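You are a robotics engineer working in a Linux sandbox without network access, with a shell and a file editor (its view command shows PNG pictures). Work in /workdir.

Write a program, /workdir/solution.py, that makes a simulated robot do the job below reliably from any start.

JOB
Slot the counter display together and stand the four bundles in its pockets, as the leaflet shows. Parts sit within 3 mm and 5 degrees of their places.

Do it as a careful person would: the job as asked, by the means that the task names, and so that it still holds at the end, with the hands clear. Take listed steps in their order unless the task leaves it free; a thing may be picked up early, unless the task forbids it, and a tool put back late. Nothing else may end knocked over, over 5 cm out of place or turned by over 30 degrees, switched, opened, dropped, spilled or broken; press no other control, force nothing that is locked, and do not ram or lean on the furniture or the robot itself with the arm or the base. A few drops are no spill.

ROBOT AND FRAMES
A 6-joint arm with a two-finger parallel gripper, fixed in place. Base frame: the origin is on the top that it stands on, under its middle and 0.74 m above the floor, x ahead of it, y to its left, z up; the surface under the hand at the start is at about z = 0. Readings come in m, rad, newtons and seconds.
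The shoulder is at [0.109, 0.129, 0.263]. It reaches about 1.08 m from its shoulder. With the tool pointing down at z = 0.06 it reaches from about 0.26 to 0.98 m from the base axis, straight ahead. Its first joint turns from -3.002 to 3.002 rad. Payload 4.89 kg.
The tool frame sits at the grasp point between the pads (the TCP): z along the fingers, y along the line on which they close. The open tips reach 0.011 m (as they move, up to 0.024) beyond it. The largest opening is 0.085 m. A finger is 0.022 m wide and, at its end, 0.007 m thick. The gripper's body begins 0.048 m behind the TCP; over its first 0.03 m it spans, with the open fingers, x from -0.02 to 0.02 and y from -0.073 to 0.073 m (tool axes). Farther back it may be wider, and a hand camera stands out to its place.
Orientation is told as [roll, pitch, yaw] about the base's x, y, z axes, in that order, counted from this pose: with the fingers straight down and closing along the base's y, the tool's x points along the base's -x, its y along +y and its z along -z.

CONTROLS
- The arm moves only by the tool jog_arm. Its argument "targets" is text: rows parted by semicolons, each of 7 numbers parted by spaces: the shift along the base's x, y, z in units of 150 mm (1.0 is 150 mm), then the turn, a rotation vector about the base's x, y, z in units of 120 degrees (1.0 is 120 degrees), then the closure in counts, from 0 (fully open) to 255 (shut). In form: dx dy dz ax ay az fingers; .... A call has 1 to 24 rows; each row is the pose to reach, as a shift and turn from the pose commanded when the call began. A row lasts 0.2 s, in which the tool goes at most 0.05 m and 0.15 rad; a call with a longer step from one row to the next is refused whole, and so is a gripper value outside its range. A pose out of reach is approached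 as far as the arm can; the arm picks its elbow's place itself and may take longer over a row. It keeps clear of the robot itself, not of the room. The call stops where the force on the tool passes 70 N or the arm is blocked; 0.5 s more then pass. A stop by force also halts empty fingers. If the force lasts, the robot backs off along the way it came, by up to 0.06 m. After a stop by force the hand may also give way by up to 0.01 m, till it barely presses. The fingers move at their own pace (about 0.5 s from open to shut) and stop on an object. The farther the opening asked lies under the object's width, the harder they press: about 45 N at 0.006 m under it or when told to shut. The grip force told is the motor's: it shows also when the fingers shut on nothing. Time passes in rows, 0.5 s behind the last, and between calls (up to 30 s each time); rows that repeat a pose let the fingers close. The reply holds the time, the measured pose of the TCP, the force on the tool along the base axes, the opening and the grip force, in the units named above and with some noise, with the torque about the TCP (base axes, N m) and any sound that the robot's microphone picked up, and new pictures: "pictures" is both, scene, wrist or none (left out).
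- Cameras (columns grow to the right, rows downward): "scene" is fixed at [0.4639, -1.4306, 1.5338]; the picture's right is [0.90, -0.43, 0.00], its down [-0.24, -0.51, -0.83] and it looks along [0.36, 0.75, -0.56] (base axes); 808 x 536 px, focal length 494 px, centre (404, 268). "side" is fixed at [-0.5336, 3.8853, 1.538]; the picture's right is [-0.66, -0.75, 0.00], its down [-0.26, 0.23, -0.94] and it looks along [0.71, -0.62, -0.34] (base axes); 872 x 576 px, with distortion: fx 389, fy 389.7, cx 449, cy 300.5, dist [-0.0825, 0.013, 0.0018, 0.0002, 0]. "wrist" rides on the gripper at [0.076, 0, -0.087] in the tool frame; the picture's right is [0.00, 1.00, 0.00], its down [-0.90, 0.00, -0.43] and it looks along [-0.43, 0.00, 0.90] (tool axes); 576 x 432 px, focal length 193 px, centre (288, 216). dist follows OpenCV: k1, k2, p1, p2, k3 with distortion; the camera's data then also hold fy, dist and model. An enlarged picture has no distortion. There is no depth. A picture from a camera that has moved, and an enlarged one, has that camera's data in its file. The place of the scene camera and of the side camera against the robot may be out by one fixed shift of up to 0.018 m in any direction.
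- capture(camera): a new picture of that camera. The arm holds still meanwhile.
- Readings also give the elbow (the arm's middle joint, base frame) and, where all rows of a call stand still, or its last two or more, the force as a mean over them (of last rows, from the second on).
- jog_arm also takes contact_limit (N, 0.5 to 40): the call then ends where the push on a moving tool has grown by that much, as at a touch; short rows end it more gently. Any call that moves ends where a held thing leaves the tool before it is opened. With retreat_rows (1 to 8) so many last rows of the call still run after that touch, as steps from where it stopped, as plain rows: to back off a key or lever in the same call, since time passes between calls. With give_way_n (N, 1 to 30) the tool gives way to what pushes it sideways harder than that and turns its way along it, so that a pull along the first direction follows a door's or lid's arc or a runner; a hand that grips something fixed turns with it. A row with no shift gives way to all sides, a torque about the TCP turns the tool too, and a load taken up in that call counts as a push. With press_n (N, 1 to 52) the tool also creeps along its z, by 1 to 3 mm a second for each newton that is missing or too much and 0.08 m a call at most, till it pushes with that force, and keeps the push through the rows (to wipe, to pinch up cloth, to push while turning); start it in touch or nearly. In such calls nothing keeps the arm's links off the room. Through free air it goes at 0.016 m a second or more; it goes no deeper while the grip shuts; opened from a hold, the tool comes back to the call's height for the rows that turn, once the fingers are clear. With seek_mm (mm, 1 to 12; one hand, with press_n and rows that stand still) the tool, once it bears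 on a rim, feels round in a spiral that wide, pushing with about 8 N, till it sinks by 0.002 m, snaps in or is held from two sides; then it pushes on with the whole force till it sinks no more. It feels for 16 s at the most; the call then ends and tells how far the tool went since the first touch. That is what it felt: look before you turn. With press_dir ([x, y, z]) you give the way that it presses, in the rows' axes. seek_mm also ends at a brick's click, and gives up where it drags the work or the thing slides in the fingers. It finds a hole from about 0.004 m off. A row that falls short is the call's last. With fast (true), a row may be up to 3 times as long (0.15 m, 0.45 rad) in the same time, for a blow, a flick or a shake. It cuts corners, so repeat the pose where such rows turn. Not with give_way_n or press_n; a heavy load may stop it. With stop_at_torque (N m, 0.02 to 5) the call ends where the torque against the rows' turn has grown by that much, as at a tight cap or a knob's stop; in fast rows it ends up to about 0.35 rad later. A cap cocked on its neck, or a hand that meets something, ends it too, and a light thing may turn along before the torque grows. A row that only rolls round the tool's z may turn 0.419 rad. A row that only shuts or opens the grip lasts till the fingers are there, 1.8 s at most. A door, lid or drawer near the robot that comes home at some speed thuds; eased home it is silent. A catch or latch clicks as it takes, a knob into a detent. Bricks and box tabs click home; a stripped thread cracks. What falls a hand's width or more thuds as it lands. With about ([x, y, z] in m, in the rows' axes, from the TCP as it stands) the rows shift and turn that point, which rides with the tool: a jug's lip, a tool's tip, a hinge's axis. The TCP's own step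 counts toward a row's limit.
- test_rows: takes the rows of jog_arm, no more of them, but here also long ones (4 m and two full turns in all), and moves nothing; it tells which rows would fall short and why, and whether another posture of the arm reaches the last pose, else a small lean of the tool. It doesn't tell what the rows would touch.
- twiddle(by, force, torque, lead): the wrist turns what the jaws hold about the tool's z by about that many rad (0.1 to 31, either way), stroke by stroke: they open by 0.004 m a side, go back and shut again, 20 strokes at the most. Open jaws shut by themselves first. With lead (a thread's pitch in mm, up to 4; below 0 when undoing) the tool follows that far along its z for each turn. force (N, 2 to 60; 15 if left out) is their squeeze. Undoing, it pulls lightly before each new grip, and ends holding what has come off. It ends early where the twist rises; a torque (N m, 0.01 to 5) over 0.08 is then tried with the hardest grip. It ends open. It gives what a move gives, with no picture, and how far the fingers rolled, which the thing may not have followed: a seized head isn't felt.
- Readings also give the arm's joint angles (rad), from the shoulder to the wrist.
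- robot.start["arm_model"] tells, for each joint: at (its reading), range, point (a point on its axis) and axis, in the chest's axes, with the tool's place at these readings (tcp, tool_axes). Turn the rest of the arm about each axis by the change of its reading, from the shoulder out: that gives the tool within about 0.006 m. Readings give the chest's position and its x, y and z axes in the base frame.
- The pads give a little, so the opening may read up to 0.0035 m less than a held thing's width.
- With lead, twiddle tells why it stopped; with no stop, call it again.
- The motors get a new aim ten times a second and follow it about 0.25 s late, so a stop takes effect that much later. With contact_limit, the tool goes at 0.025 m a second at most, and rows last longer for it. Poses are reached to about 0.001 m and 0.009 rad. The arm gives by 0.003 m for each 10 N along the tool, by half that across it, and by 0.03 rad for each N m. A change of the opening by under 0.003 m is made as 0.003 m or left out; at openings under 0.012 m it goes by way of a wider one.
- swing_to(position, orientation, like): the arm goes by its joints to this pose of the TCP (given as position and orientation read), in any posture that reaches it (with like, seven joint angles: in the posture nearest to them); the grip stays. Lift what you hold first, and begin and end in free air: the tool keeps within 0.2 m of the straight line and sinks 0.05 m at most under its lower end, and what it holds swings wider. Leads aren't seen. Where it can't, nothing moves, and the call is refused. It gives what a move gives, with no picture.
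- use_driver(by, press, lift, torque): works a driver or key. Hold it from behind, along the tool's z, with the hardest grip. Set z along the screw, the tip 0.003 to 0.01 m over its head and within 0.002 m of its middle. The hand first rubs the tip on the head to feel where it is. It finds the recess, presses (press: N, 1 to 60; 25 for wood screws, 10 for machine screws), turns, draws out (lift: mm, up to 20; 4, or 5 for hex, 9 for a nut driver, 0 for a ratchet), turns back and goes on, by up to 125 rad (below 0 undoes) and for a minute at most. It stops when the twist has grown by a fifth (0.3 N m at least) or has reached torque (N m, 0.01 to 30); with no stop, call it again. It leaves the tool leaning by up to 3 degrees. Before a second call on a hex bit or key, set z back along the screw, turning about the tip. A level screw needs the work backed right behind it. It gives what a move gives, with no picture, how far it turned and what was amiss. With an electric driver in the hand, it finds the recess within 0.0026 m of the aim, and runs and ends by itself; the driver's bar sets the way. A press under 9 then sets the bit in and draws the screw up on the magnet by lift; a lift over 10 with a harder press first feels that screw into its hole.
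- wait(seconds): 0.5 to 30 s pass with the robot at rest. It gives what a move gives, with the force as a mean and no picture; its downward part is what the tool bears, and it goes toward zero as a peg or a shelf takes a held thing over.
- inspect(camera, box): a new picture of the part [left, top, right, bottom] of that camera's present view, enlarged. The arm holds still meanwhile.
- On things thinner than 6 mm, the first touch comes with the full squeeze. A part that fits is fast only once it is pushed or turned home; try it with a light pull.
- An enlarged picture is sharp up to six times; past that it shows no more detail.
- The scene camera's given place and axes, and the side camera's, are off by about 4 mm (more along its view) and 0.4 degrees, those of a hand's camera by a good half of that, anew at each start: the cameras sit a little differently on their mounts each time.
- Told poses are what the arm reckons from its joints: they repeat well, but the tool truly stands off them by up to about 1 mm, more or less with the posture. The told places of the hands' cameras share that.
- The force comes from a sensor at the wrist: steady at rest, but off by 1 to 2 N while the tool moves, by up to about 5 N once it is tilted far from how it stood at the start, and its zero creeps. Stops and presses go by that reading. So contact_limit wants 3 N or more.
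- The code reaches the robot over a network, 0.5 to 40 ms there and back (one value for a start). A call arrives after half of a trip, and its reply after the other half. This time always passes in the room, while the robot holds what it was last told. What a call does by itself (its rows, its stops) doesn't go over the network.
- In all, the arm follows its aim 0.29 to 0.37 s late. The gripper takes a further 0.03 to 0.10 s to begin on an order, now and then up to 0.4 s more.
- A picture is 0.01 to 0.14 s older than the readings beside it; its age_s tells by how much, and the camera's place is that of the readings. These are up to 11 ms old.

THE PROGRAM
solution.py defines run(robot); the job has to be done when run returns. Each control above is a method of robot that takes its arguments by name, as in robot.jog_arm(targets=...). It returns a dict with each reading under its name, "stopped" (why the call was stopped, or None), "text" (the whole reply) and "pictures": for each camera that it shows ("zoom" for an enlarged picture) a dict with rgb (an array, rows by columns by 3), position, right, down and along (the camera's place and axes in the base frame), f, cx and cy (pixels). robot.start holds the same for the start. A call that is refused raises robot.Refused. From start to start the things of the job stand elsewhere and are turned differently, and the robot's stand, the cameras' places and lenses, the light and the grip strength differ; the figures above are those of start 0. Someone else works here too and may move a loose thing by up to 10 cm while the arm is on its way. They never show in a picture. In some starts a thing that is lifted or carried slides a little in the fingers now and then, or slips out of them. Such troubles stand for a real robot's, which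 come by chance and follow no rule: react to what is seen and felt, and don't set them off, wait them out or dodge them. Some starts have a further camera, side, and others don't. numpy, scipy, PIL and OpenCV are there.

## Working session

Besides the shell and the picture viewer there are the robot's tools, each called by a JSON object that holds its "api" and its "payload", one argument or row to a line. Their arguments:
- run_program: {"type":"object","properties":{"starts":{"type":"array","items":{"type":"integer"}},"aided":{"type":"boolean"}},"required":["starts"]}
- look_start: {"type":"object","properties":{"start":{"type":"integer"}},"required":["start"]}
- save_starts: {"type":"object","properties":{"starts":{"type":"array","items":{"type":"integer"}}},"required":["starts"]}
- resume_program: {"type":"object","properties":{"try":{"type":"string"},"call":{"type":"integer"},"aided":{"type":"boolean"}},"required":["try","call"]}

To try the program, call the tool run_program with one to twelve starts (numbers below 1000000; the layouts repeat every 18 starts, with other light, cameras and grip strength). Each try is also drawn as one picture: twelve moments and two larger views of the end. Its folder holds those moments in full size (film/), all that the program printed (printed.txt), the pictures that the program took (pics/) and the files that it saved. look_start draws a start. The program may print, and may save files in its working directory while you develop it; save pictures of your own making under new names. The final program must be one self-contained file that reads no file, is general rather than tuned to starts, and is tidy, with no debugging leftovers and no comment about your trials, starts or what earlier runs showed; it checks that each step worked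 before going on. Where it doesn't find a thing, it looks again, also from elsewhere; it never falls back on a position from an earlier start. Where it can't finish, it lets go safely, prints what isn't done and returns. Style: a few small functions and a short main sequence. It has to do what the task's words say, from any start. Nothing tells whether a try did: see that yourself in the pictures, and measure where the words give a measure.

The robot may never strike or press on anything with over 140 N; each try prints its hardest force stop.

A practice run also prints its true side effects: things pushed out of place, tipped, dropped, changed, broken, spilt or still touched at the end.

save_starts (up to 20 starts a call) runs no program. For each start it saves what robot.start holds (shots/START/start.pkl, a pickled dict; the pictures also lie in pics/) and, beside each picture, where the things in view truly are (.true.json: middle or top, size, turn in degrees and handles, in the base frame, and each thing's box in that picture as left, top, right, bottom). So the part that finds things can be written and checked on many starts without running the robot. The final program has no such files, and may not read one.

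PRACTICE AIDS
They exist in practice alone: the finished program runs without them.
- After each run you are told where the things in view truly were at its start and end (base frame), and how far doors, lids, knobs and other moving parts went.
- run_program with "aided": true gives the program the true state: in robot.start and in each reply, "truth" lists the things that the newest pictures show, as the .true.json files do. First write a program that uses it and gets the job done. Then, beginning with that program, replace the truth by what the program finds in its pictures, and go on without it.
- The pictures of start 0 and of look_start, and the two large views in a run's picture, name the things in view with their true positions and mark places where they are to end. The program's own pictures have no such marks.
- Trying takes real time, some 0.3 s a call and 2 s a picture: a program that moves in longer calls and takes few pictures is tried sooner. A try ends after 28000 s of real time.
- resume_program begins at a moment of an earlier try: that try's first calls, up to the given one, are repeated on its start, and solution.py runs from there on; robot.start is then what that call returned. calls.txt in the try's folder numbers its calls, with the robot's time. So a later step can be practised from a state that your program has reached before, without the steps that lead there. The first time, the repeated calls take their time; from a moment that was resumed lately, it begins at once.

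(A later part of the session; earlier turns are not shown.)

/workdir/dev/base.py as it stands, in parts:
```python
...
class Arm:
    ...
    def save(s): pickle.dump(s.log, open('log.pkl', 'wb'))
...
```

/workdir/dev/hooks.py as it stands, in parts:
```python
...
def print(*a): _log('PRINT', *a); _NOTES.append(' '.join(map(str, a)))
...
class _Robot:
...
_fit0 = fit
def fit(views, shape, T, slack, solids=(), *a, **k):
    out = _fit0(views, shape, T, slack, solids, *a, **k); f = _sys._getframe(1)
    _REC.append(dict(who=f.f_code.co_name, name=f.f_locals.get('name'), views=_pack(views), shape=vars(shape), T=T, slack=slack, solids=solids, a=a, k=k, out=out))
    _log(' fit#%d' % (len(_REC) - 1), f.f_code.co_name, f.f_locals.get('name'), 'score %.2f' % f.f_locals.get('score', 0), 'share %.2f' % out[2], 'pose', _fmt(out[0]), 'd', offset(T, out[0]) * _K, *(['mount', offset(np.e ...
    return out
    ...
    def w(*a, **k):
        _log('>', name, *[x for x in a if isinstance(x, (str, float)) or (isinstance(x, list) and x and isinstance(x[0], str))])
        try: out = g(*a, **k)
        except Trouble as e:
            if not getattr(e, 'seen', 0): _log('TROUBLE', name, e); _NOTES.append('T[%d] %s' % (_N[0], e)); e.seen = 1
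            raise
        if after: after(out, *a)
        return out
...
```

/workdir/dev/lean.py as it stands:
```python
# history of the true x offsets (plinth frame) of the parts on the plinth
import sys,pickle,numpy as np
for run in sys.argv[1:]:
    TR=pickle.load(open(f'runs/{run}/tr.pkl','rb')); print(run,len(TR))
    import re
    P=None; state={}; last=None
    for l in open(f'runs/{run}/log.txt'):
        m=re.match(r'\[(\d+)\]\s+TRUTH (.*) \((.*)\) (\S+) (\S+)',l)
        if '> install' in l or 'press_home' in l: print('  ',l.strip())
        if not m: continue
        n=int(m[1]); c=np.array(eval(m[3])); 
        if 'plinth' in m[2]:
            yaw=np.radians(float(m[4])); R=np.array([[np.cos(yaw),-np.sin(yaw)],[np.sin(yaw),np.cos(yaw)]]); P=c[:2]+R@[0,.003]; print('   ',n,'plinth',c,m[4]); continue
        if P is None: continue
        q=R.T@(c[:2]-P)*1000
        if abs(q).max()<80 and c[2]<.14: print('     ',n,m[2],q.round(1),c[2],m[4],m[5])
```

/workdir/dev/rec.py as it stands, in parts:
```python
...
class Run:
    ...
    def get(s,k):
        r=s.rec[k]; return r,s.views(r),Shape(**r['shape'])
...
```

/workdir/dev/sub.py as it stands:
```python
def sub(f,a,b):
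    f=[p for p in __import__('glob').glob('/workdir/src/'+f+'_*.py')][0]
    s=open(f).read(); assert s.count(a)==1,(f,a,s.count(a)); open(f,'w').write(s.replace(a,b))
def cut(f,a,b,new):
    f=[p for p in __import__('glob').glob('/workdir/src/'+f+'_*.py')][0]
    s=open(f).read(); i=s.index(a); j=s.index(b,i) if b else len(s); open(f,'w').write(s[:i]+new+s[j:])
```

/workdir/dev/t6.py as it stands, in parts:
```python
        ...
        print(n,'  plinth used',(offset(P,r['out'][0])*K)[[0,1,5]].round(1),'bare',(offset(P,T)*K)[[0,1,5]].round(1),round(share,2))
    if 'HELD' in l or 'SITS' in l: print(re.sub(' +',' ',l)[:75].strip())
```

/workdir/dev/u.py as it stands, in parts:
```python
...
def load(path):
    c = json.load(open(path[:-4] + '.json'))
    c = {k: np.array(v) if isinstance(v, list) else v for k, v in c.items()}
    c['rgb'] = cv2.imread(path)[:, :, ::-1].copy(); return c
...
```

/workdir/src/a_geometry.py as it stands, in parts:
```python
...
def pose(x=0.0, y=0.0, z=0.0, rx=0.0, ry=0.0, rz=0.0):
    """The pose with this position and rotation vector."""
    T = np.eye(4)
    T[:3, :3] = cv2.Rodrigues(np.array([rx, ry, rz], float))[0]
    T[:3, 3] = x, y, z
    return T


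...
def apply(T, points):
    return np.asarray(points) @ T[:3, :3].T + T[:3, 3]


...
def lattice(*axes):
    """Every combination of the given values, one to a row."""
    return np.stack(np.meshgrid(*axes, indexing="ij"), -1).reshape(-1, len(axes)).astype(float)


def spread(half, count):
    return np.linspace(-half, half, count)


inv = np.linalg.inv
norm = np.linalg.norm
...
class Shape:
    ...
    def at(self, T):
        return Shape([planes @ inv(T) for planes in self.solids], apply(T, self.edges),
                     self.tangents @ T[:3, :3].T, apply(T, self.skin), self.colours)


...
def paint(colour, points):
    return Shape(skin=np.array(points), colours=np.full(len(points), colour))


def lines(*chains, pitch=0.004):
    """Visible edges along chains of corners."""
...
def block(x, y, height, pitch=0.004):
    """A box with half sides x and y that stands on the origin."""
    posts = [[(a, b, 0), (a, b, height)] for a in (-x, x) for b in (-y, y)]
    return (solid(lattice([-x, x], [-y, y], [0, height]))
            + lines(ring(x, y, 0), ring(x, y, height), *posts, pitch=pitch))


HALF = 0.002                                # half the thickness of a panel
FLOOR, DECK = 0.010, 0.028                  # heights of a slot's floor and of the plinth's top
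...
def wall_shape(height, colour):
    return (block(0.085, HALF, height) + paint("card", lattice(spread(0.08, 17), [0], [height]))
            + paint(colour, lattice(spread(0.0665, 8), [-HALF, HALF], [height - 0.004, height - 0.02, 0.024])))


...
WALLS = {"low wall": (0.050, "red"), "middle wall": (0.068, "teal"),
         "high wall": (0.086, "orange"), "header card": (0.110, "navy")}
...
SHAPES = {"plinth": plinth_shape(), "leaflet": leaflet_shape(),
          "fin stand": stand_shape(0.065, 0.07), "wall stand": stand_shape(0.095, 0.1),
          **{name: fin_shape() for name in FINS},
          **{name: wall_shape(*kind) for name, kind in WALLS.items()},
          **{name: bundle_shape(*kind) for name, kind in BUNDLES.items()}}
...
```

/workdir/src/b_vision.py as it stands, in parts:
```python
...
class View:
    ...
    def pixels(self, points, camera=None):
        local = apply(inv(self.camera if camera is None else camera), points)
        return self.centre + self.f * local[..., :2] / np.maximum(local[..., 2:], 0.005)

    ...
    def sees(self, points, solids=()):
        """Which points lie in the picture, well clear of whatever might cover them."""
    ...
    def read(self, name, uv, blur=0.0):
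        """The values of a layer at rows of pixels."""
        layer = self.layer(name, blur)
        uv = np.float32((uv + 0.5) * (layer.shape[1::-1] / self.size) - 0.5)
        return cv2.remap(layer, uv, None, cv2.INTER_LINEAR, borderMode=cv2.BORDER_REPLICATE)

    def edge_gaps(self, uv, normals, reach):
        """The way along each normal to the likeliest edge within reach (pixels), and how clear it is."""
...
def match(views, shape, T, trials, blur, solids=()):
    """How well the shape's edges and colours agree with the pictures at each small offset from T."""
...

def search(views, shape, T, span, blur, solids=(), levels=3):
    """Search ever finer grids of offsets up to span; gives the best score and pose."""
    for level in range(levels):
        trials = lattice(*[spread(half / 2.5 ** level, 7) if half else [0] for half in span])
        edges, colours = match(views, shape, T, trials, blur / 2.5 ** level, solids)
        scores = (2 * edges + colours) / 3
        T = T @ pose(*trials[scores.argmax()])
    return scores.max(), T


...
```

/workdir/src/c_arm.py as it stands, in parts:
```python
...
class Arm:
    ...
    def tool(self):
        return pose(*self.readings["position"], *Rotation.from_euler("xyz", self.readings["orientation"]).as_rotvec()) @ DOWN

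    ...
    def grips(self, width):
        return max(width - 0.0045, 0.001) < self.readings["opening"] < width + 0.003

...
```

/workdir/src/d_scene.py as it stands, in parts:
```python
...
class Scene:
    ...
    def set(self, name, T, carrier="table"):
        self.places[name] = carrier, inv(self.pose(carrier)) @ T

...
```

```bash
cd /workdir && sed -i "s/'SITS' in l/'MISFIT' in l/" dev/t6.py && sed -i 's/^    m=re.search(r.fit#.*/    m=None/' dev/t6.py && python3 dev/t6.py 016_start30 176 266 | cut -c1-110; python3 dev/lean.py 016_start30 | sed -n '/high wall$/,$p' | head -40
```

```text
176 jog 5  [ 70.2  45.3 279.7] [ 0.1 -0.1  0.4] F [ 0.3 -0.6 -0.6] 
[178] MISFIT high wall [ 0.61 -0.28 0.32 0.07 -0.18 0.14]
179 jog 3  [ 70.2  45.  279.7] [ 0.1 -0.1  0.4] F [ 0.3 -0.7 -0.4] 
180 jog 24  [310.2  53.9 215.7] [  -0.1   -0.2 -152. ] F [-0.6  0.1 -0.1] 
181 jog 2  [310.1  54.  172.5] [  -0.1   -0.2 -151.9] F [-0.4  0.3 -0.4] 
184 jog 4  [317.   58.4 127. ] [  -0.1   -0.2 -152.3] F [-0.1  0.2  0.1] 
187 jog 9  6 [319.3  59.2  82.1] [   0.1    0.3 -152.5] F [-0.1  0.  -0.6] 
188 jog 3  [319.3  59.2  82. ] [   0.1    0.3 -152.4] F [-0.2  0.4 -0.4] 
189 jog 4  [319.1  59.5 107.3] [   0.1    0.3 -152.5] F [ 0.2 -0.1 -1.5] 
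190 jog 24  [ 13.3  -4.  236.9] [  0.    0.  -15.4] F [ 0.3  0.1 -0.8] 
191 jog 3  [-20.2 -11.2 236.7] [ 0.  0. -0.] F [ 0.7  0.7 -0.5] 
[195] HELD middle wall [3.76 0.28 1.42 0. 5.66 0.09]
196 jog 4  [-16.8 -10.7 182. ] [-0.2 -5.6 -0. ] F [-0.3  0.1 -0.8] 
[200] HELD middle wall [-12.41 0.22 11.92 0.01 5.34 0.02]
201 jog 2  [-34.6 -11.1 189.9] [ 0.1 -5.2 -0.1] F [ 0.3 -0.1 -0.8] 
203 jog 1  [-33.5 -11.8 190.7] [ 0.1 -5.2 -0. ] F [-0.2 -0.1 -1.3] 
[207] HELD middle wall [-22.5 0.3 4.02 0.01 12. 0.04]
208 jog 2  [-44.  -11.2 179.2] [ -0.1 -12.2   0.3] F [ 0.3 -0.1 -0.8] 
[212] HELD middle wall [-20.19 -0.09 4.71 0.01 11.24 0.02]
213 jog 1  [-41.5 -12.2 179.9] [ -0.1 -11.4   0.3] F [ 0.3 -0.4 -1.3] 
215 jog 1  [-41.5 -10.8 180.1] [  0.2 -11.   -0.4] F [-0.2 -0.5 -0.7] 
217 jog 1  [-40.8 -11.3 180.9] [ -0.1 -11.4   0.3] F [ 0.1 -0.7 -0.9] 
219 jog 22  8 [-41.1 -11.5 137. ] [ -0.2 -11.3   0.3] F [ 0.  -0.4  0.7] STOP
220 jog 8  8 [-41.  -11.7 136.9] [ -0.1 -11.2   0.3] F [0.1 0.1 0.8] STOP
221 jog 1  [-41.4 -12.  136.8] [  0.  -11.4   0.3] F [1.  1.4 0.8] 
222 jog 8  8 [-41.5 -12.1 136.8] [ -0.1 -11.3   0.3] F [0.1 0.7 0.8] STOP
223 jog 1  [-40.4 -11.1 137. ] [ -0.2 -11.3   0.3] F [-0.8 -0.9 -0.4] 
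224 jog 8  8 [-40.3 -11.3 136.9] [  0.  -11.4   0.1] F [-0.3 -0.5 -0.3] STOP
225 jog 1  [-40.  -11.7 136.7] [  0.1 -11.4   0.3] F [-1.7  0.2 -0.2] 
226 jog 8  8 [-40.  -11.8 136.6] [  0.  -11.4   0.3] F [-0.4 -0.2 -0.3] STOP
227 jog 1  [-41.8 -11.2 136.7] [ -0.  -11.7   0.1] F [ 1.4 -1.3 -0.5] 
228 jog 8  8 [-41.8 -11.5 136.6] [ -0.  -11.6   0.1] F [ 0.8 -0.4  0. ] STOP
229 jog 1  [-40.9 -11.4 136.7] [ -0.  -11.5   0.1] F [ 0.2 -0.4 -0.6] 
230 jog 8  8 [-41.2 -11.6 136.6] [  0.1 -11.5   0.1] F [ 0.2 -0.2 -0.1] STOP
231 jog 7  [-41.2 -11.5 237.6] [ -0.3 -11.2   0.3] F [ 0.2 -0.5 -1.1] 
[235] HELD middle wall [-23.47 0.22 2.5 0. 13.08 0.05]
236 jog 5  [-43.6 -11.  176.3] [  0.1 -13.1  -0.3] F [-0.1 -0.3 -0.3] 
[240] HELD middle wall [-20.17 0.1 0.87 0.01 12.92 -0.02]
241 jog 1  [-40.6 -11.  175.4] [  0.1 -13.1  -0.1] F [-0.4 -0.1 -0.8] 
[245] HELD middle wall [-22.64 0.29 4.17 0.02 12.07 -0.09]
246 jog 1  [-44.1 -11.7 179. ] [  0.1 -11.8  -0.1] F [ 0.2  0.4 -1.2] 
[250] HELD middle wall [-21.55 0.1 3.15 0.01 12.18 0. ]
251 jog 1  [-41.6 -10.9 177.6] [ -0.3 -12.2   0.4] F [ 0.  -0.7 -0.4] 
253 jog 22  8 [-42.  -11.4 136.7] [ -0.3 -12.    0.4] F [ 0.2 -0.5  0.7] STOP
254 jog 8  8 [-42.  -11.5 136.7] [ -0.2 -12.1   0.4] F [ 0.2 -0.7  0.5] STOP
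255 jog 1  [-42.3 -12.2 136.6] [ -0.1 -12.1   0.4] F [1.  1.  0.2] 
256 jog 8  8 [-42.5 -12.1 136.5] [ -0.2 -12.    0.4] F [0.9 0.3 0.5] STOP
257 jog 1  [-41.5 -11.  136.6] [ -0.1 -12.1   0.3] F [-0.9 -2.4 -0.2] 
258 jog 8  8 [-41.3 -11.4 136.5] [  0.1 -12.2   0.3] F [ 0.5 -0.5  0. ] STOP
259 jog 1  [-41.2 -12.  136.5] [  0.2 -12.2   0.3] F [-1.2  0.5  0. ] 
260 jog 8  8 [-41.3 -12.  136.5] [  0.1 -12.2   0.3] F [-0.1  0.  -0.1] STOP
261 jog 1  [-42.4 -10.7 136.6] [ -0.3 -12.5   0.3] F [ 1.4 -3.3 -0.6] 
262 jog 8  8 [-42.3 -10.9 136.5] [ -0.2 -12.4   0.3] F [ 0.6 -1.1 -0.1] STOP
263 jog 1  [-42.1 -11.7 136.7] [ -0.1 -12.4   0.3] F [-1.1  0.  -0.2] 
264 jog 8  8 [-41.9 -11.9 136.5] [ -0.1 -12.3   0.3] F [ 0.5 -0.4  0. ] STOP
265 jog 6  [-42.7 -11.  235. ] [ -0.1 -12.4   0.3] F [-0.1 -0.6 -1.1] 
   [146] > install high wall
      168 high wall [ 0.2 23. ] 0.095 -157.0 0
      169 side fin [0.3 0.2] 0.069 113.0 1
      169 side fin [62.1 -0. ] 0.069 113.0 1
      169 side fin [-60.7  -0.1] 0.069 113.0 1
      169 high wall [ 1.1 22.6] 0.085 -157.0 0
      170 side fin [ 1.2 -0.2] 0.069 113.0 1
      170 high wall [ 0.2 23. ] 0.071 -157.0 0
   [178] > install middle wall
      219 middle wall [ -2.2 -10.8] 0.106 -157.0 11
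      219 side fin [61.2  0.4] 0.069 113.0 1
      221 side fin [-62.   -0.6] 0.069 113.0 0
      221 middle wall [ -2.6 -11.7] 0.106 -157.0 11
      223 middle wall [ -1.3 -11.1] 0.106 -157.0 11
      227 high wall [-0.7 23.4] 0.071 -157.0 1
      227 side fin [-62.   -0.6] 0.069 113.0 1
      229 high wall [ 0.2 23. ] 0.071 -157.0 1
      253 middle wall [ -2.2 -10.8] 0.106 -157.0 12
      255 middle wall [ -3.5 -11.3] 0.106 -157.0 12
      256 middle wall [ -3.5 -11.3] 0.106 -157.0 11
      261 middle wall [ -3.1 -10.4] 0.106 -157.0 12
      261 side fin [-0.7  0.5] 0.069 113.0 0
      262 middle wall [ -3.1 -10.4] 0.106 -157.0 11
      293 side fin [-1.1 -0.4] 0.069 113.0 1
      293 high wall [-1.1 22.5] 0.071 -157.0 1
      293 middle wall [ -3.5 -11.3] 0.104 -157.0 10
      296 high wall [-1.1 22.5] 0.071 -157.0 0
      296 side fin [60.8 -0.6] 0.069 113.0 0
      297 middle wall [ -2.2 -10.8] 0.104 -157.0 10
      298 side fin [-61.6   0.3] 0.069 113.0 0
      299 middle wall [ -1.3 -11.1] 0.104 -157.0 10
      301 middle wall [ -3.1 -10.4] 0.104 -157.0 10
      303 middle wall [ -2.6 -11.7] 0.104 -157.0 10
      304 middle wall [ -2.6 -11.7] 0.103 -157.0 10
      305 side fin [-1.1 -0.4] 0.07 113.0 1
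      317 middle wall [ -3.1 -10.4] 0.105 -157.0 11
      318 middle wall [ -3.5 -11.3] 0.105 -157.0 11
      321 high wall [ 0.2 23. ] 0.072 -157.0 1
      321 middle wall [ -2.2 -10.8] 0.105 -157.0 11
      323 middle wall [ -1.3 -11.1] 0.105 -157.0 11
```

```bash
cd /workdir && grep "fit#.*measure_held" runs/016_start30/log.txt | sed 's/  */ /g; s/pose.* d / d /' | head -14 | cut -c1-130; k=$(grep "^\[195\].*fit#.*measure_held" runs/016_start30/log.txt | sed 's/.*fit#\([0-9]*\).*/\1/'); python3 dev/rec.py 016_start30 $k $((k+2))
```

```text
[55] fit#16 measure_held first fin score 0.64 share 1.00  d [ 0.33 -0.1 -0.51 -0.04 0.06 0.19]
[66] fit#18 measure_held first fin score 0.66 share 0.97  d [ 0.43 0.03 -0.6 -0.03 0.13 -0.02]
[97] fit#26 measure_held second fin score 0.65 share 1.00  d [ 0.07 -0.17 -0.04 -0.04 -0.03 0.24]
[104] fit#28 measure_held second fin score 0.68 share 1.00  d [ 0.18 -0.01 -0.29 -0.03 0. 0.03]
[129] fit#36 measure_held third fin score 0.63 share 0.98  d [ 0.07 -0.17 -0.21 -0.04 -0.08 0.21]
[136] fit#38 measure_held third fin score 0.64 share 1.00  d [-0.02 -0.01 0.01 -0.03 0.01 0.03]
[162] fit#46 measure_held high wall score 0.60 share 0.91  d [ 1.27 -0.1 -8.25 -0. -0.29 0.16]
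[167] fit#48 measure_held high wall score 0.67 share 0.98  d [-1.33 -0.07 -6.23 -0. 1.53 0.1 ]
[195] fit#56 measure_held middle wall score 0.44 share 0.51  d [ 0.69 0.05 -2.34 0. 1.22 0.09]
[200] fit#58 measure_held middle wall score 0.56 share 0.82  d [ 0.01 -0.06 -0.21 0. -0.01 -0.08]
[207] fit#60 measure_held middle wall score 0.53 share 0.65  d [-0. 0.09 0.52 -0. -0.03 0.02]
[212] fit#62 measure_held middle wall score 0.54 share 0.71  d [ 0.28 0.01 0.31 -0. -0.26 -0.02]
[235] fit#64 measure_held middle wall score 0.53 share 0.67  d [ 0.05 0.01 -0.03 -0. 0.01 0.03]
[240] fit#66 measure_held middle wall score 0.54 share 0.75  d [ 0.17 0.08 -0.28 0. 0.02 -0.07]
```

View /workdir/v/a.png

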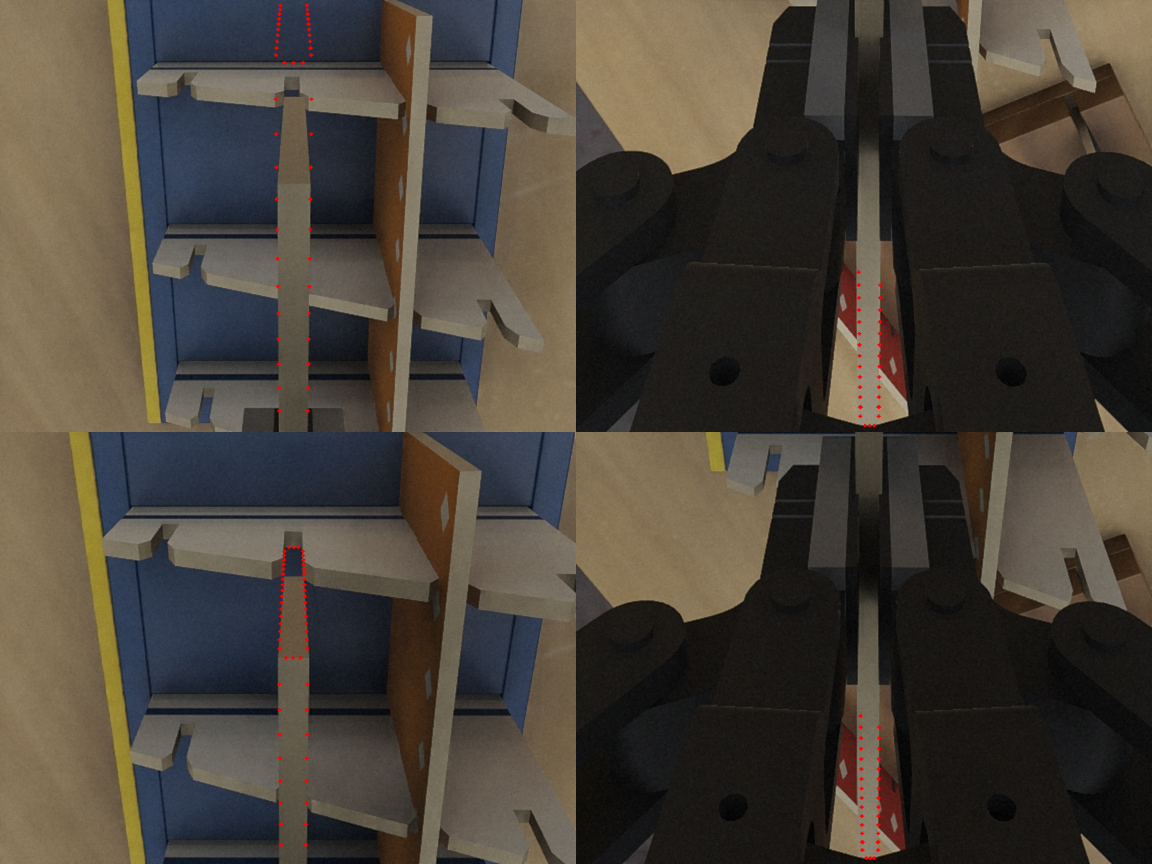

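```bash
cd /workdir && grep "wall stand\|locate .*wall\|TRUTH middle wall\|TRUTH high wall" runs/016_start30/log.txt | sed 's/  */ /g' | head -32 | cut -c1-170; k=$(grep "^\[186\].*fit#.*confirm" runs/016_start30/log.txt | sed 's/.*fit#\([0-9]*\).*/\1/'); python3 dev/rec.py 016_start30 $((k-2)) $k
```

```text
[1] TRUTH middle wall (0.753, -0.402, 0.044) 51.0 0
[1] TRUTH high wall (0.714, -0.371, 0.053) 51.0 0
[31] > find ['leaflet', 'plinth', 'wall stand', 'fin stand', 'purple bookmarks', 'green bookmarks', 'pink tags', 'yellow tags'] -0.9006268698192431
[31] > find ['leaflet', 'plinth', 'wall stand', 'fin stand', 'purple bookmarks', 'green bookmarks', 'pink tags', 'yellow tags'] -0.9006268698192431
[40] fit#5 identify wall stand score 0.78 share 0.93 pose [ 734.49 -386.94 0. 0. 0. 50.7 ] d [ 0.8 -0.43 0. 0. 0. 0.18]
[150] fit#41 confirm wall stand score 0.81 share 0.95 pose [ 733.09 -386.87 0. 0. 0. 50.67] d [ 0.85 -0.08 0. 0. 0. -0.03]
[150] fit#42 locate high wall score 0.68 share 0.89 pose [ 709.24 -376.66 10. -0.05 -0. 50.66] d [ 0.14 -0.07 0. 0.1 -0. -0.02]
[153] fit#43 confirm wall stand score 0.81 share 0.92 pose [ 733.17 -386.82 0. 0. 0. 50.73] d [ 0.09 -0.02 0. 0. 0. 0.05]
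[153] fit#44 locate high wall score 0.66 share 0.98 pose [ 713.49 -371.39 10. -0.01 -0. 50.71] d [ 0.14 0.07 -0. 0.04 -0. 0. ]
[156] TRUTH high wall (0.714, -0.371, 0.078) 51.0 0
[157] TRUTH high wall (0.52, -0.523, 0.208) -172.0 0
[158] TRUTH high wall (0.494, -0.537, 0.208) -157.0 0
[163] TRUTH high wall (0.494, -0.536, 0.165) -157.0 0
[168] TRUTH high wall (0.493, -0.536, 0.095) -157.0 0
[169] TRUTH high wall (0.494, -0.536, 0.085) -157.0 0
[170] TRUTH high wall (0.493, -0.536, 0.071) -157.0 0
[183] fit#51 confirm wall stand score 0.81 share 0.95 pose [ 733.17 -386.48 0. 0. 0. 50.68] d [-0.21 -0.27 0. 0. 0. -0.04]
[183] fit#52 locate middle wall score 0.73 share 0.96 pose [ 757.47 -396.29 10. 0.03 0. 50.64] d [ 4.44 -0.02 0. 0.03 -0. -0.04]
[186] fit#53 confirm wall stand score 0.81 share 0.94 pose [ 732.96 -386.51 0. 0. 0. 50.67] d [ 0.32 0.14 0. 0. 0. -0.01]
[186] fit#54 locate middle wall score 0.72 share 0.96 pose [ 759.25 -393.87 10. 0.06 0. 50.63] d [ 4.12 0.02 0. 0.04 0. -0. ]
[189] TRUTH middle wall (0.752, -0.402, 0.069) 51.0 0
[190] TRUTH middle wall (0.547, -0.551, 0.199) -172.0 0
[191] TRUTH middle wall (0.517, -0.562, 0.199) -157.0 0
[196] TRUTH middle wall (0.523, -0.56, 0.147) -157.0 6
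[201] TRUTH middle wall (0.507, -0.567, 0.155) -157.0 6
[203] TRUTH middle wall (0.508, -0.567, 0.156) -157.0 6
[208] TRUTH middle wall (0.502, -0.569, 0.149) -157.0 12
[213] TRUTH middle wall (0.504, -0.569, 0.149) -157.0 12
[215] TRUTH middle wall (0.504, -0.568, 0.149) -157.0 11
[217] TRUTH middle wall (0.505, -0.568, 0.15) -157.0 12
[219] TRUTH middle wall (0.504, -0.568, 0.106) -157.0 11
[221] TRUTH middle wall (0.504, -0.569, 0.106) -157.0 11
```

View /workdir/v/a.png

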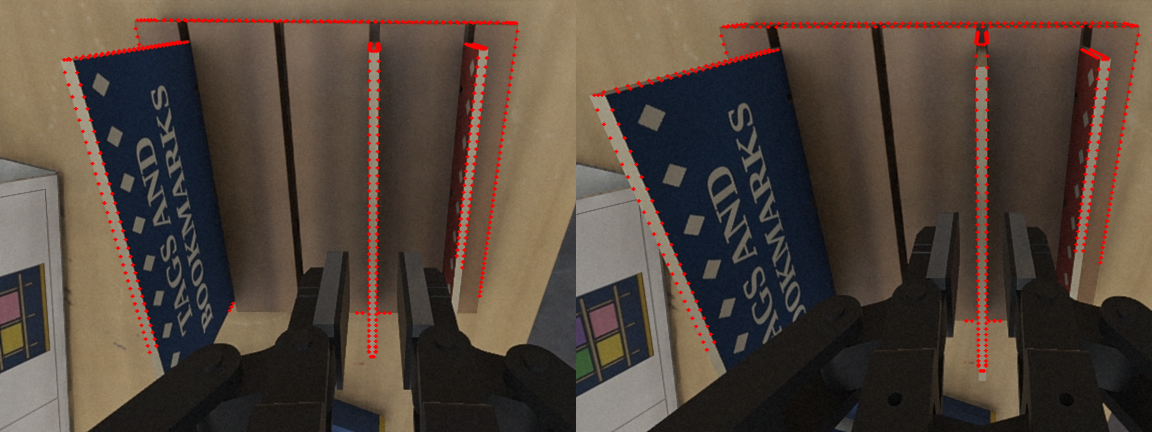

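```bash
cd /workdir && cat > dev/t8.py <<'EOF'
# strips along the centre line of held walls (nominal grip), rectified on the top face's plane
import sys; A=sys.argv[1:]; sys.argv=['x']
exec(open('dev/rec.py').read())
from PIL import Image
out=[]; data=[]
for run in A:
    R=Run(run); seen=set()
    for k,r in enumerate(R.rec):
        if r['who']!='measure_held' or r['name'] not in WALLS: continue
        n=r['name']; key=(n,sum(1 for s in seen if s[0]==n)); seen.add(key)
        if key[1]!=1: continue
        r,V,sh=R.get(k); h=WALLS[n][0]; T=V[0].tool@inv(next(grips(n)).tool)
        g=lattice(np.arange(-.105,.105,.00025),np.arange(-.005,.005,.00025),[h]).reshape(840,40,3); P=apply(T,g)
        im=np.zeros((840,40,3),np.uint8)
        for v in V[::-1]:
            uv=v.pixels(P); ok=((uv>0)&(uv<v.size-1)).all(2); im[ok]=cv2.remap(v.rgb,np.float32(uv),None,cv2.INTER_LINEAR)[ok]
        im[80,:6]=im[760,:6]=(255,0,0)
        c=apply(inv(T),V[0].camera[:3,3]); s=c[0]+(-.085-c[0])*(c[2]-h)/c[2]; im[int(round((s+.105)/.00025)),:6]=(0,255,0)
        out.append(im); w=[]
        for xs in (np.linspace(-.082,-.06,12),np.linspace(-.06,-.04,12),np.linspace(.02,.06,12)):
            e=[]
            for y in (-HALF,HALF):
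                p=apply(T,lattice(xs,[y],[h])); v=max(V,key=lambda v:v.sees(p).sum()); uv=v.pixels(p); d=v.pixels(p+T[:3,1]*.001)-uv
                gap,cl=v.edge_gaps(uv,d/norm(d,axis=1)[:,None],6); e.append(y*1000+np.median(gap/norm(d,axis=1)))
            w.append(e[1]-e[0])
        print(run,n,k,np.round(w,2),(c*1000).round(1))
Image.fromarray(np.hstack(out)).save('v/a.png')
EOF
python3 dev/t8.py 016_start17 016_start19 016_start30 016_start31 016_start33 016_start34 014_start18 014_start23 014_start24
```

```text
016_start17 high wall 50 [4.15 4.11 4.22] [-95.6   1.8 172.7]
016_start17 middle wall 60 [4.11 4.1  4.28] [-95.5   1.6 162.4]
016_start17 low wall 70 [4.09 4.1  4.2 ] [-95.1   1.8 144.5]
016_start17 header card 112 [4.15 4.17 4.18] [-95.4   2.  196.7]
016_start19 high wall 48 [4.1  4.1  4.07] [-100.1   -0.4  172.8]
016_start19 middle wall 58 [4.08 4.1  4.07] [-100.2   -0.3  162.8]
016_start19 low wall 68 [4.09 4.11 4.09] [-100.1   -0.4  144.7]
016_start19 header card 114 [4.1  4.14 4.1 ] [-99.9  -0.3 196.8]
016_start30 high wall 48 [4.08 4.09 4.14] [-99.6   0.5 173. ]
016_start30 middle wall 58 [4.04 4.13 4.19] [-99.8   0.5 163.2]
016_start31 high wall 48 [4.12 4.12 4.15] [-94.9  -0.6 166.7]
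016_start31 middle wall 58 [4.09 4.11 4.1 ] [-94.9  -0.4 156.4]
016_start31 low wall 68 [4.16 4.17 4.11] [-94.8  -0.4 138.7]
016_start31 header card 110 [4.06 4.08 4.05] [-94.9  -0.6 190.6]
016_start33 high wall 48 [4.13 4.09 4.06] [-98.4   0.2 170.4]
016_start33 middle wall 82 [4.13 4.1  4.19] [-98.4   0.3 160.6]
016_start33 low wall 92 [4.18 4.15 4.12] [-98.3   0.4 142.6]
016_start33 header card 134 [4.08 4.13 4.22] [-98.2   0.3 194.6]
016_start34 high wall 56 [4.11 4.12 4.2 ] [-97.3  -0.2 171.1]
016_start34 middle wall 66 [4.11 4.05 3.96] [-96.9   0.2 161.2]
016_start34 low wall 76 [4.1  4.12 4.11] [-97.4  -0.2 143.1]
016_start34 header card 121 [4.04 4.06 4.14] [-97.1   0.1 195.1]
014_start18 high wall 48 [4.08 4.1  4.1 ] [-96.4  -0.  170. ]
014_start18 middle wall 60 [4.15 4.01 3.59] [-96.6   0.4 159.7]
014_start18 low wall 72 [4.09 4.15 4.14] [-96.7  -0.1 141.8]
014_start18 header card 116 [4.08 4.1  4.  ] [-96.6   0.3 193.9]
014_start23 high wall 48 [4.55 4.5  3.92] [-99.6   2.4 170.5]
014_start23 middle wall 60 [4.11 4.43 4.32] [-99.7   2.4 160.2]
014_start23 low wall 72 [4.15 4.14 3.62] [-99.8   2.7 142.2]
014_start23 header card 120 [4.11 4.13 4.1 ] [-99.7   2.7 194.4]
014_start24 high wall 48 [4.1  4.08 4.13] [-93.2   0.9 168. ]
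014_start24 middle wall 58 [4.12 4.11 4.14] [-93.4   0.9 158.1]
014_start24 low wall 68 [4.12 4.13 4.13] [-93.2   0.7 140.2]
014_start24 header card 110 [4.13 4.14 4.16] [-93.5   0.7 192.3]
```

View /workdir/v/a.png

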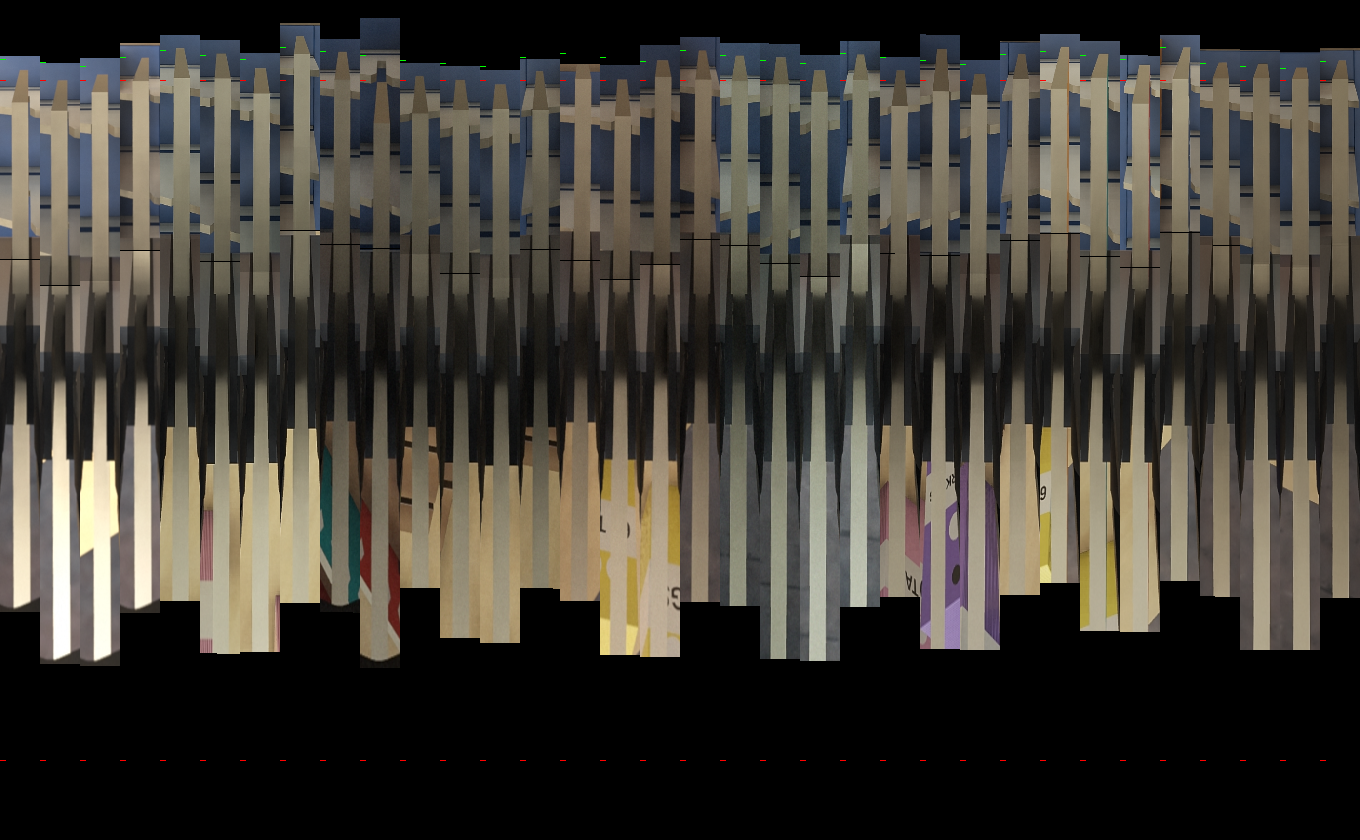

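```bash
cd /workdir && python3 - <<'EOF'
exec(open('dev/sub.py').read())
sub('a','''    return (block(0.085, HALF, height) + paint("card", lattice(spread(0.08, 17), [0], [height]))
''','''    ends = lines(*[[(x, -0.0014, z), (x, 0.0014, z)] for x in (-0.085, 0.085) for z in (0, height)], pitch=0.0003)
    return (block(0.085, HALF + PRINT, height) + ends + paint("card", lattice(spread(0.08, 17), [0], [height]))
''')
sub('a','''HALF = 0.002                                # half the thickness of a panel''','''HALF, PRINT = 0.002, 0.00005                # half the thickness of a panel, and its printed facing''')
cut('b','def search(','def fit(','''def search(views, shape, T, span, blur, solids=(), levels=3, count=7):
    """Search ever finer grids of offsets up to span; gives the best score and pose."""
    for level in range(levels):
        trials = lattice(*[spread(half / 2.5 ** level, count) if half else [0] for half in span])
        edges, colours = match(views, shape, T, trials, blur / 2.5 ** level, solids)
        scores = (2 * edges + colours) / 3
        T = T @ pose(*trials[scores.argmax()])
    return scores.max(), T


''')
EOF
cat > dev/t9.py <<'EOF'
# held and in-stand measuring from wrong priors, against the truth
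import sys; A=sys.argv[1:]; sys.argv=['x']
exec(open('dev/rec.py').read()); exec(open('/tmp/m.py').read())
rng=np.random.default_rng(0); import collections; S=collections.defaultdict(list)
for run in A[1:]:
    R=Run(run); TR=pickle.load(open(R.d+'/tr.pkl','rb')); cnt=collections.Counter()
    for k,r in enumerate(R.rec):
        n=r['name']
        if r['who']!=A[0] or n not in WALLS: continue
        cnt[n]+=1
        if cnt[n]>2: continue
        r,V,sh=R.get(k); h=WALLS[n][0]; tool=V[0].tool
        t=[t for x in TR if x[0]<=r['views'][-1]['n'] for t in x[5] if t[0]==n][-1]
        res=[]
        for j in range(4):
            if A[0]=='measure_held':
                H=pose(*((rng.uniform(-1,1,6)*(.006,.0002,.003,0,.1,.002))*(j>0)))@inv(next(grips(n)).tool)
                T,share,score=held(V,n,SHAPES[n].at(H),tool,r['solids']); T=T@H
            else:
                T0=pose(*t[1][:2],FLOOR,rz=np.arctan2(r['T'][1,0],r['T'][0,0]))@pose(rng.uniform(-.009,.009)*(j>0))
                T,share,score=stand(V,n,T0,r['solids'])
            res.append(np.r_[-(apply(inv(T),t[1])-(0,0,h/2))*1000,np.degrees(np.arcsin(T[2,0])),t[3],share,score])
        res=np.array(res); S[n].append(res)
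        if np.ptp(res[:,0])>.6 or np.ptp(res[:,3])>.6 or abs(res[:,0]).max()>1.6 or abs(abs(res[:,3])-t[3]).max()>.9: print(run,k,n,'x',res[:,0].round(1),'pitch',res[:,3].round(1),t[3],'share',res[:,5].round(2))
for n,v in S.items(): v=np.vstack(v); print(n,len(v),'mean',v.mean(0).round(2),'std',v.std(0).round(2),'min',v.min(0)[5:].round(2))
EOF
cat > /tmp/m.py <<'EOF'
def held(views,name,shape,tool,others):
    score, T = search(views, shape, tool, (0, 0.0008, 0, 0, 0, 0.008), 0.0004, others, 2)
    score, T = search(views, shape, T, (0.014, 0, 0, 0, 0.22, 0), 0.0003, others, 1, 61)
    T, _, share = fit(views, shape, T, (0.004, 0.0005, 0.002, 0.0003, 0.03, 0.003), others, 0.0006)
    return T,share,score
def stand(views,name,T,others):
    score, T = search(views, SHAPES[name], T, (0, 0.0006, 0, 0.05, 0, 0), 0.001, others, 2)
    score, T = search(views, SHAPES[name], T, (0.014, 0, 0, 0, 0, 0), 0.0003, others, 1, 61)
    T, _, share = fit(views, SHAPES[name], T, (0.002, 0.0003, 0, 0.02, 0, 0.003), others, 0.0006)
    return T,share,score
EOF
RS="016_start17 016_start19 016_start30 016_start31 016_start33 016_start34 014_start18 014_start23 014_start24 014_start25"
(python3 dev/t9.py measure_held $RS > /tmp/a.txt &  python3 dev/t9.py locate $RS > /tmp/b.txt; wait; cat /tmp/a.txt; echo; cat /tmp/b.txt)
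```

```text
016_start17 60 middle wall x [-1.2 -1.  -1.1 -1.5] pitch [ 0.3  0.4  0.2 -0.2] 0 share [0.97 0.89 0.97 0.85]
016_start17 68 low wall x [-1.1 -1.1 -1.1  0.2] pitch [ 0.2  0.3  0.2 -8.4] 0 share [1.   1.   0.99 0.56]
016_start17 70 low wall x [-0.2 -0.3 -0.3 -5.1] pitch [ 0.2  0.2 -0.1 -3.2] 0 share [1.   0.97 0.91 0.57]
016_start17 112 header card x [-0.8 -3.2 -0.8 -0.8] pitch [-0.1 -2.5 -0.1 -0.1] 0 share [0.99 0.6  0.99 0.99]
016_start30 56 middle wall x [-1.5 -0.3 -0.2 -0.2] pitch [ -7.8 -10.4   0.4   0.4] 0 share [0.74 0.71 1.   0.99]
016_start31 46 high wall x [ 0.1 -0.1 -0.1  0.2] pitch [-0.1 -0.5 -0.5  0.3] 0 share [1. 1. 1. 1.]
016_start31 108 header card x [ 8.9 -0.4 -0.3 -0.2] pitch [8.5 0.3 0.3 0.3] 0 share [0.4  0.98 0.98 0.98]
016_start33 48 high wall x [-0.7 -0.8 -1.  -5. ] pitch [-8.4 -8.5 -8.8 -9.8] 9 share [1.   1.   1.   0.79]
016_start33 134 header card x [-0.6  8.7 -0.5 -0.6] pitch [0.  8.7 0.  0. ] 0 share [1.   0.92 1.   1.  ]
016_start34 121 header card x [-0.3  7.9 -0.3 -0.4] pitch [0.2 7.9 0.2 0.2] 0 share [1.   0.99 0.99 1.  ]
014_start18 116 header card x [ 0.7  0.7  0.7 -7.6] pitch [-0.5 -0.5 -0.5  0.2] 1 share [1.   1.   1.   0.95]
014_start23 46 high wall x [-1.2 -0.3 -1.2 -1.2] pitch [-2.5 -2.9 -2.5 -2.5] 3 share [1. 1. 1. 1.]
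014_start23 48 high wall x [-0.5  0.1 -0.7 -0.8] pitch [ 0.3 -0.   0.3  0.4] 0 share [1.   1.   1.   0.99]
014_start23 68 low wall x [-0.9 -1.5 -0.8 -0.8] pitch [-0.5 -0.2 -0.5 -0.5] 0 share [0.99 1.   0.99 0.99]
014_start23 72 low wall x [-1.2 -0.4 -0.4 -1.2] pitch [-3.7 -4.1 -4.1 -3.7] 4 share [1. 1. 1. 1.]
014_start24 66 low wall x [-0.5 -2.1 -0.5 -3.7] pitch [-0.1  2.7 -0.1 -0.8] 0 share [1.   0.96 1.   0.72]
014_start25 48 high wall x [-0.2 -0.2 -0.2  9.2] pitch [-0.1 -0.1 -0.1 10.6] 0 share [1.   1.   1.   0.72]
high wall 80 mean [-0.16 -0.03  0.27 -0.51  0.7   0.99  0.59] std [1.26 0.37 1.73 2.35 2.03 0.04 0.06] min [0.72 0.41]
middle wall 80 mean [-0.2   0.   -0.14 -0.51  0.85  0.98  0.6 ] std [0.44 0.34 1.14 2.48 1.96 0.08 0.07] min [0.44 0.25]
low wall 72 mean [-0.37  0.07 -0.05 -0.44  0.33  0.98  0.62] std [0.88 0.34 1.27 1.4  0.94 0.08 0.05] min [0.56 0.48]
header card 72 mean [ 0.15 -0.15 -0.08  0.35  0.06  0.98  0.59] std [2.04 0.33 0.96 1.71 0.23 0.08 0.08] min [0.4  0.31]

016_start17 44 high wall x [ 0.5 -0.4  0.5  0.5] pitch [-0. -0. -0. -0.] 0 share [0.92 1.   0.92 0.92]
016_start17 46 high wall x [-0.1  0.9  0.9  0.9] pitch [-0. -0. -0. -0.] 0 share [1.   0.92 0.92 0.92]
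016_start17 54 middle wall x [ 0.4 -0.3  3.1  0.4] pitch [-0.  0.  0. -0.] 0 share [0.97 0.89 0.9  0.92]
016_start17 56 middle wall x [-0.7 -0.7 -0.7  0.1] pitch [0. 0. 0. 0.] 0 share [0.91 0.91 0.91 0.98]
016_start17 64 low wall x [-0.3 -0.3  1.8  1.8] pitch [-0. -0.  0.  0.] 0 share [0.99 1.   0.84 0.84]
016_start17 66 low wall x [-0.2 -1.1 -1.1 -1.1] pitch [0. 0. 0. 0.] 0 share [0.99 0.91 0.91 0.9 ]
016_start17 106 header card x [ 0.3 -0.6  9.6 10.4] pitch [0. 0. 0. 0.] 0 share [0.95 0.92 0.72 0.81]
016_start19 42 high wall x [-0.7 -1.5 -0.7 -1.5] pitch [ 0. -0. -0. -0.] 0 share [1.   0.92 1.   0.92]
016_start19 44 high wall x [-0.8 -0.8 -0.8 -1.6] pitch [-0. -0. -0. -0.] 0 share [0.99 0.99 0.99 0.92]
016_start19 52 middle wall x [-1.3 -1.3 -0.4 -0.4] pitch [-0.  0. -0.  0.] 0 share [0.91 0.91 1.   1.  ]
016_start19 54 middle wall x [-1.4 -1.4 -0.4 -0.4] pitch [-0. -0.  0. -0.] 0 share [0.91 0.91 1.   0.99]
016_start19 64 low wall x [-1.1 -1.1 -1.7 -1.1] pitch [-0.  0.  0.  0.] 0 share [1.  1.  0.9 1. ]
016_start19 110 header card x [-1.9  1.1  1.1 -1.9] pitch [-0. -0. -0. -0.] 0 share [0.92 0.92 0.92 0.92]
016_start30 44 high wall x [-0.8  2.8 -0.8 -0.8] pitch [ 0. -0.  0. -0.] 0 share [0.92 0.94 0.92 0.92]
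016_start31 42 high wall x [-2.3 -2.3 -2.3 -2.3] pitch [-0. -0. -0. -0.] 0 share [0.87 0.87 0.89 0.89]
016_start31 44 high wall x [0.4 0.4 0.4 1.1] pitch [-0. -0. -0. -0.] 0 share [0.97 0.97 0.97 0.92]
016_start31 52 middle wall x [-2.3 -2.3 -2.3 -2.3] pitch [ 0. -0. -0. -0.] 0 share [0.86 0.84 0.84 0.83]
016_start31 104 header card x [ 0.2  0.2  0.2 -3.9] pitch [-0. -0. -0. -0.] 0 share [1.   1.   1.   0.86]
016_start31 106 header card x [-6.8 -6.8 -6.8  0.2] pitch [-0. -0. -0. -0.] 0 share [0.87 0.88 0.88 0.99]
016_start33 42 high wall x [ 0.4 -0.5 -0.5 -0.5] pitch [0. 0. 0. 0.] 0 share [0.92 0.99 0.99 1.  ]
016_start33 76 middle wall x [-0.3 -0.3 -3.5  0.6] pitch [-0. -0. -0.  0.] 0 share [1.   1.   0.88 0.91]
016_start33 78 middle wall x [ 1.1  1.1  1.1 -0.1] pitch [-0. -0. -0.  0.] 0 share [0.91 0.91 0.91 0.91]
016_start33 86 low wall x [-0.1  0.7 -2.4 -2.4] pitch [ 0. -0. -0. -0.] 0 share [0.99 0.91 0.84 0.84]
016_start33 88 low wall x [-0.3 -0.3  1.   1. ] pitch [-0. -0. -0. -0.] 0 share [0.99 0.99 0.9  0.9 ]
016_start33 128 header card x [ 0.6  0.6 -0.6  0.6] pitch [-0.  0.  0. -0.] 0 share [0.92 0.92 0.92 0.92]
016_start33 130 header card x [-8.2 -0.5 -0.5 -0.5] pitch [0. 0. 0. 0.] 0 share [0.91 0.99 0.99 0.99]
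016_start34 115 header card x [ 0.2  0.2  0.2 -4.3] pitch [ 0.  0.  0. -0.] 0 share [1.   1.   1.   0.92]
014_start18 44 high wall x [-0.5 -0.5 -0.5  0.1] pitch [0. 0. 0. 0.] 0 share [1.   1.   1.   0.92]
014_start18 110 header card x [-0.8 -0.8 -1.5 -1.5] pitch [-0. -0. -0.  0.] 0 share [1.   1.   0.92 0.92]
014_start23 66 low wall x [0.  0.  0.7 0. ] pitch [-0. -0.  0.  0.] 0 share [1.   1.   0.91 1.  ]
014_start24 54 middle wall x [-0.1  0.7 -0.1 -0.1] pitch [-0. -0. -0.  0.] 0 share [1.   0.91 1.   1.  ]
014_start24 62 low wall x [ 0.1 -0.5  0.2  0.2] pitch [-0. -0. -0. -0.] 0 share [0.91 1.   0.91 0.91]
014_start24 106 header card x [-0.1 -9.4 -0.1  0.3] pitch [ 0. -0.  0.  0.] 0 share [1.   0.87 1.   0.92]
014_start25 52 middle wall x [-0.2  0.5 -2.9 -0.2] pitch [-0.  0.  0. -0.] 0 share [1.   0.91 0.82 1.  ]
014_start25 54 middle wall x [-0.1  0.7 -0.1 -0.1] pitch [-0.  0. -0. -0.] 0 share [1.   0.91 1.   1.  ]
014_start25 62 low wall x [-0.1 -0.1  0.7 -0.1] pitch [-0. -0. -0. -0.] 0 share [1.   1.   0.91 1.  ]
014_start25 64 low wall x [0.8 0.  0.8 0.1] pitch [-0.  0. -0. -0.] 0 share [0.9 1.  0.9 1. ]
014_start25 110 header card x [ -0.5  -0.5 -10.1  -0.5] pitch [ 0. -0. -0.  0.] 0 share [1.   1.   0.77 1.  ]
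high wall 80 mean [-0.04 -0.09 -0.    0.    0.    0.96  0.71] std [0.9  0.38 0.   0.   0.   0.04 0.04] min [0.87 0.58]
middle wall 80 mean [-0.24  0.03 -0.    0.    0.    0.97  0.72] std [0.92 0.31 0.   0.   0.   0.05 0.04] min [0.82 0.63]
low wall 72 mean [-0.24  0.08 -0.   -0.    0.    0.97  0.7 ] std [0.74 0.33 0.   0.   0.   0.05 0.04] min [0.84 0.59]
header card 72 mean [-0.61  0.17 -0.   -0.    0.    0.96  0.7 ] std [2.98 0.33 0.   0.   0.   0.06 0.05] min [0.72 0.49]
```

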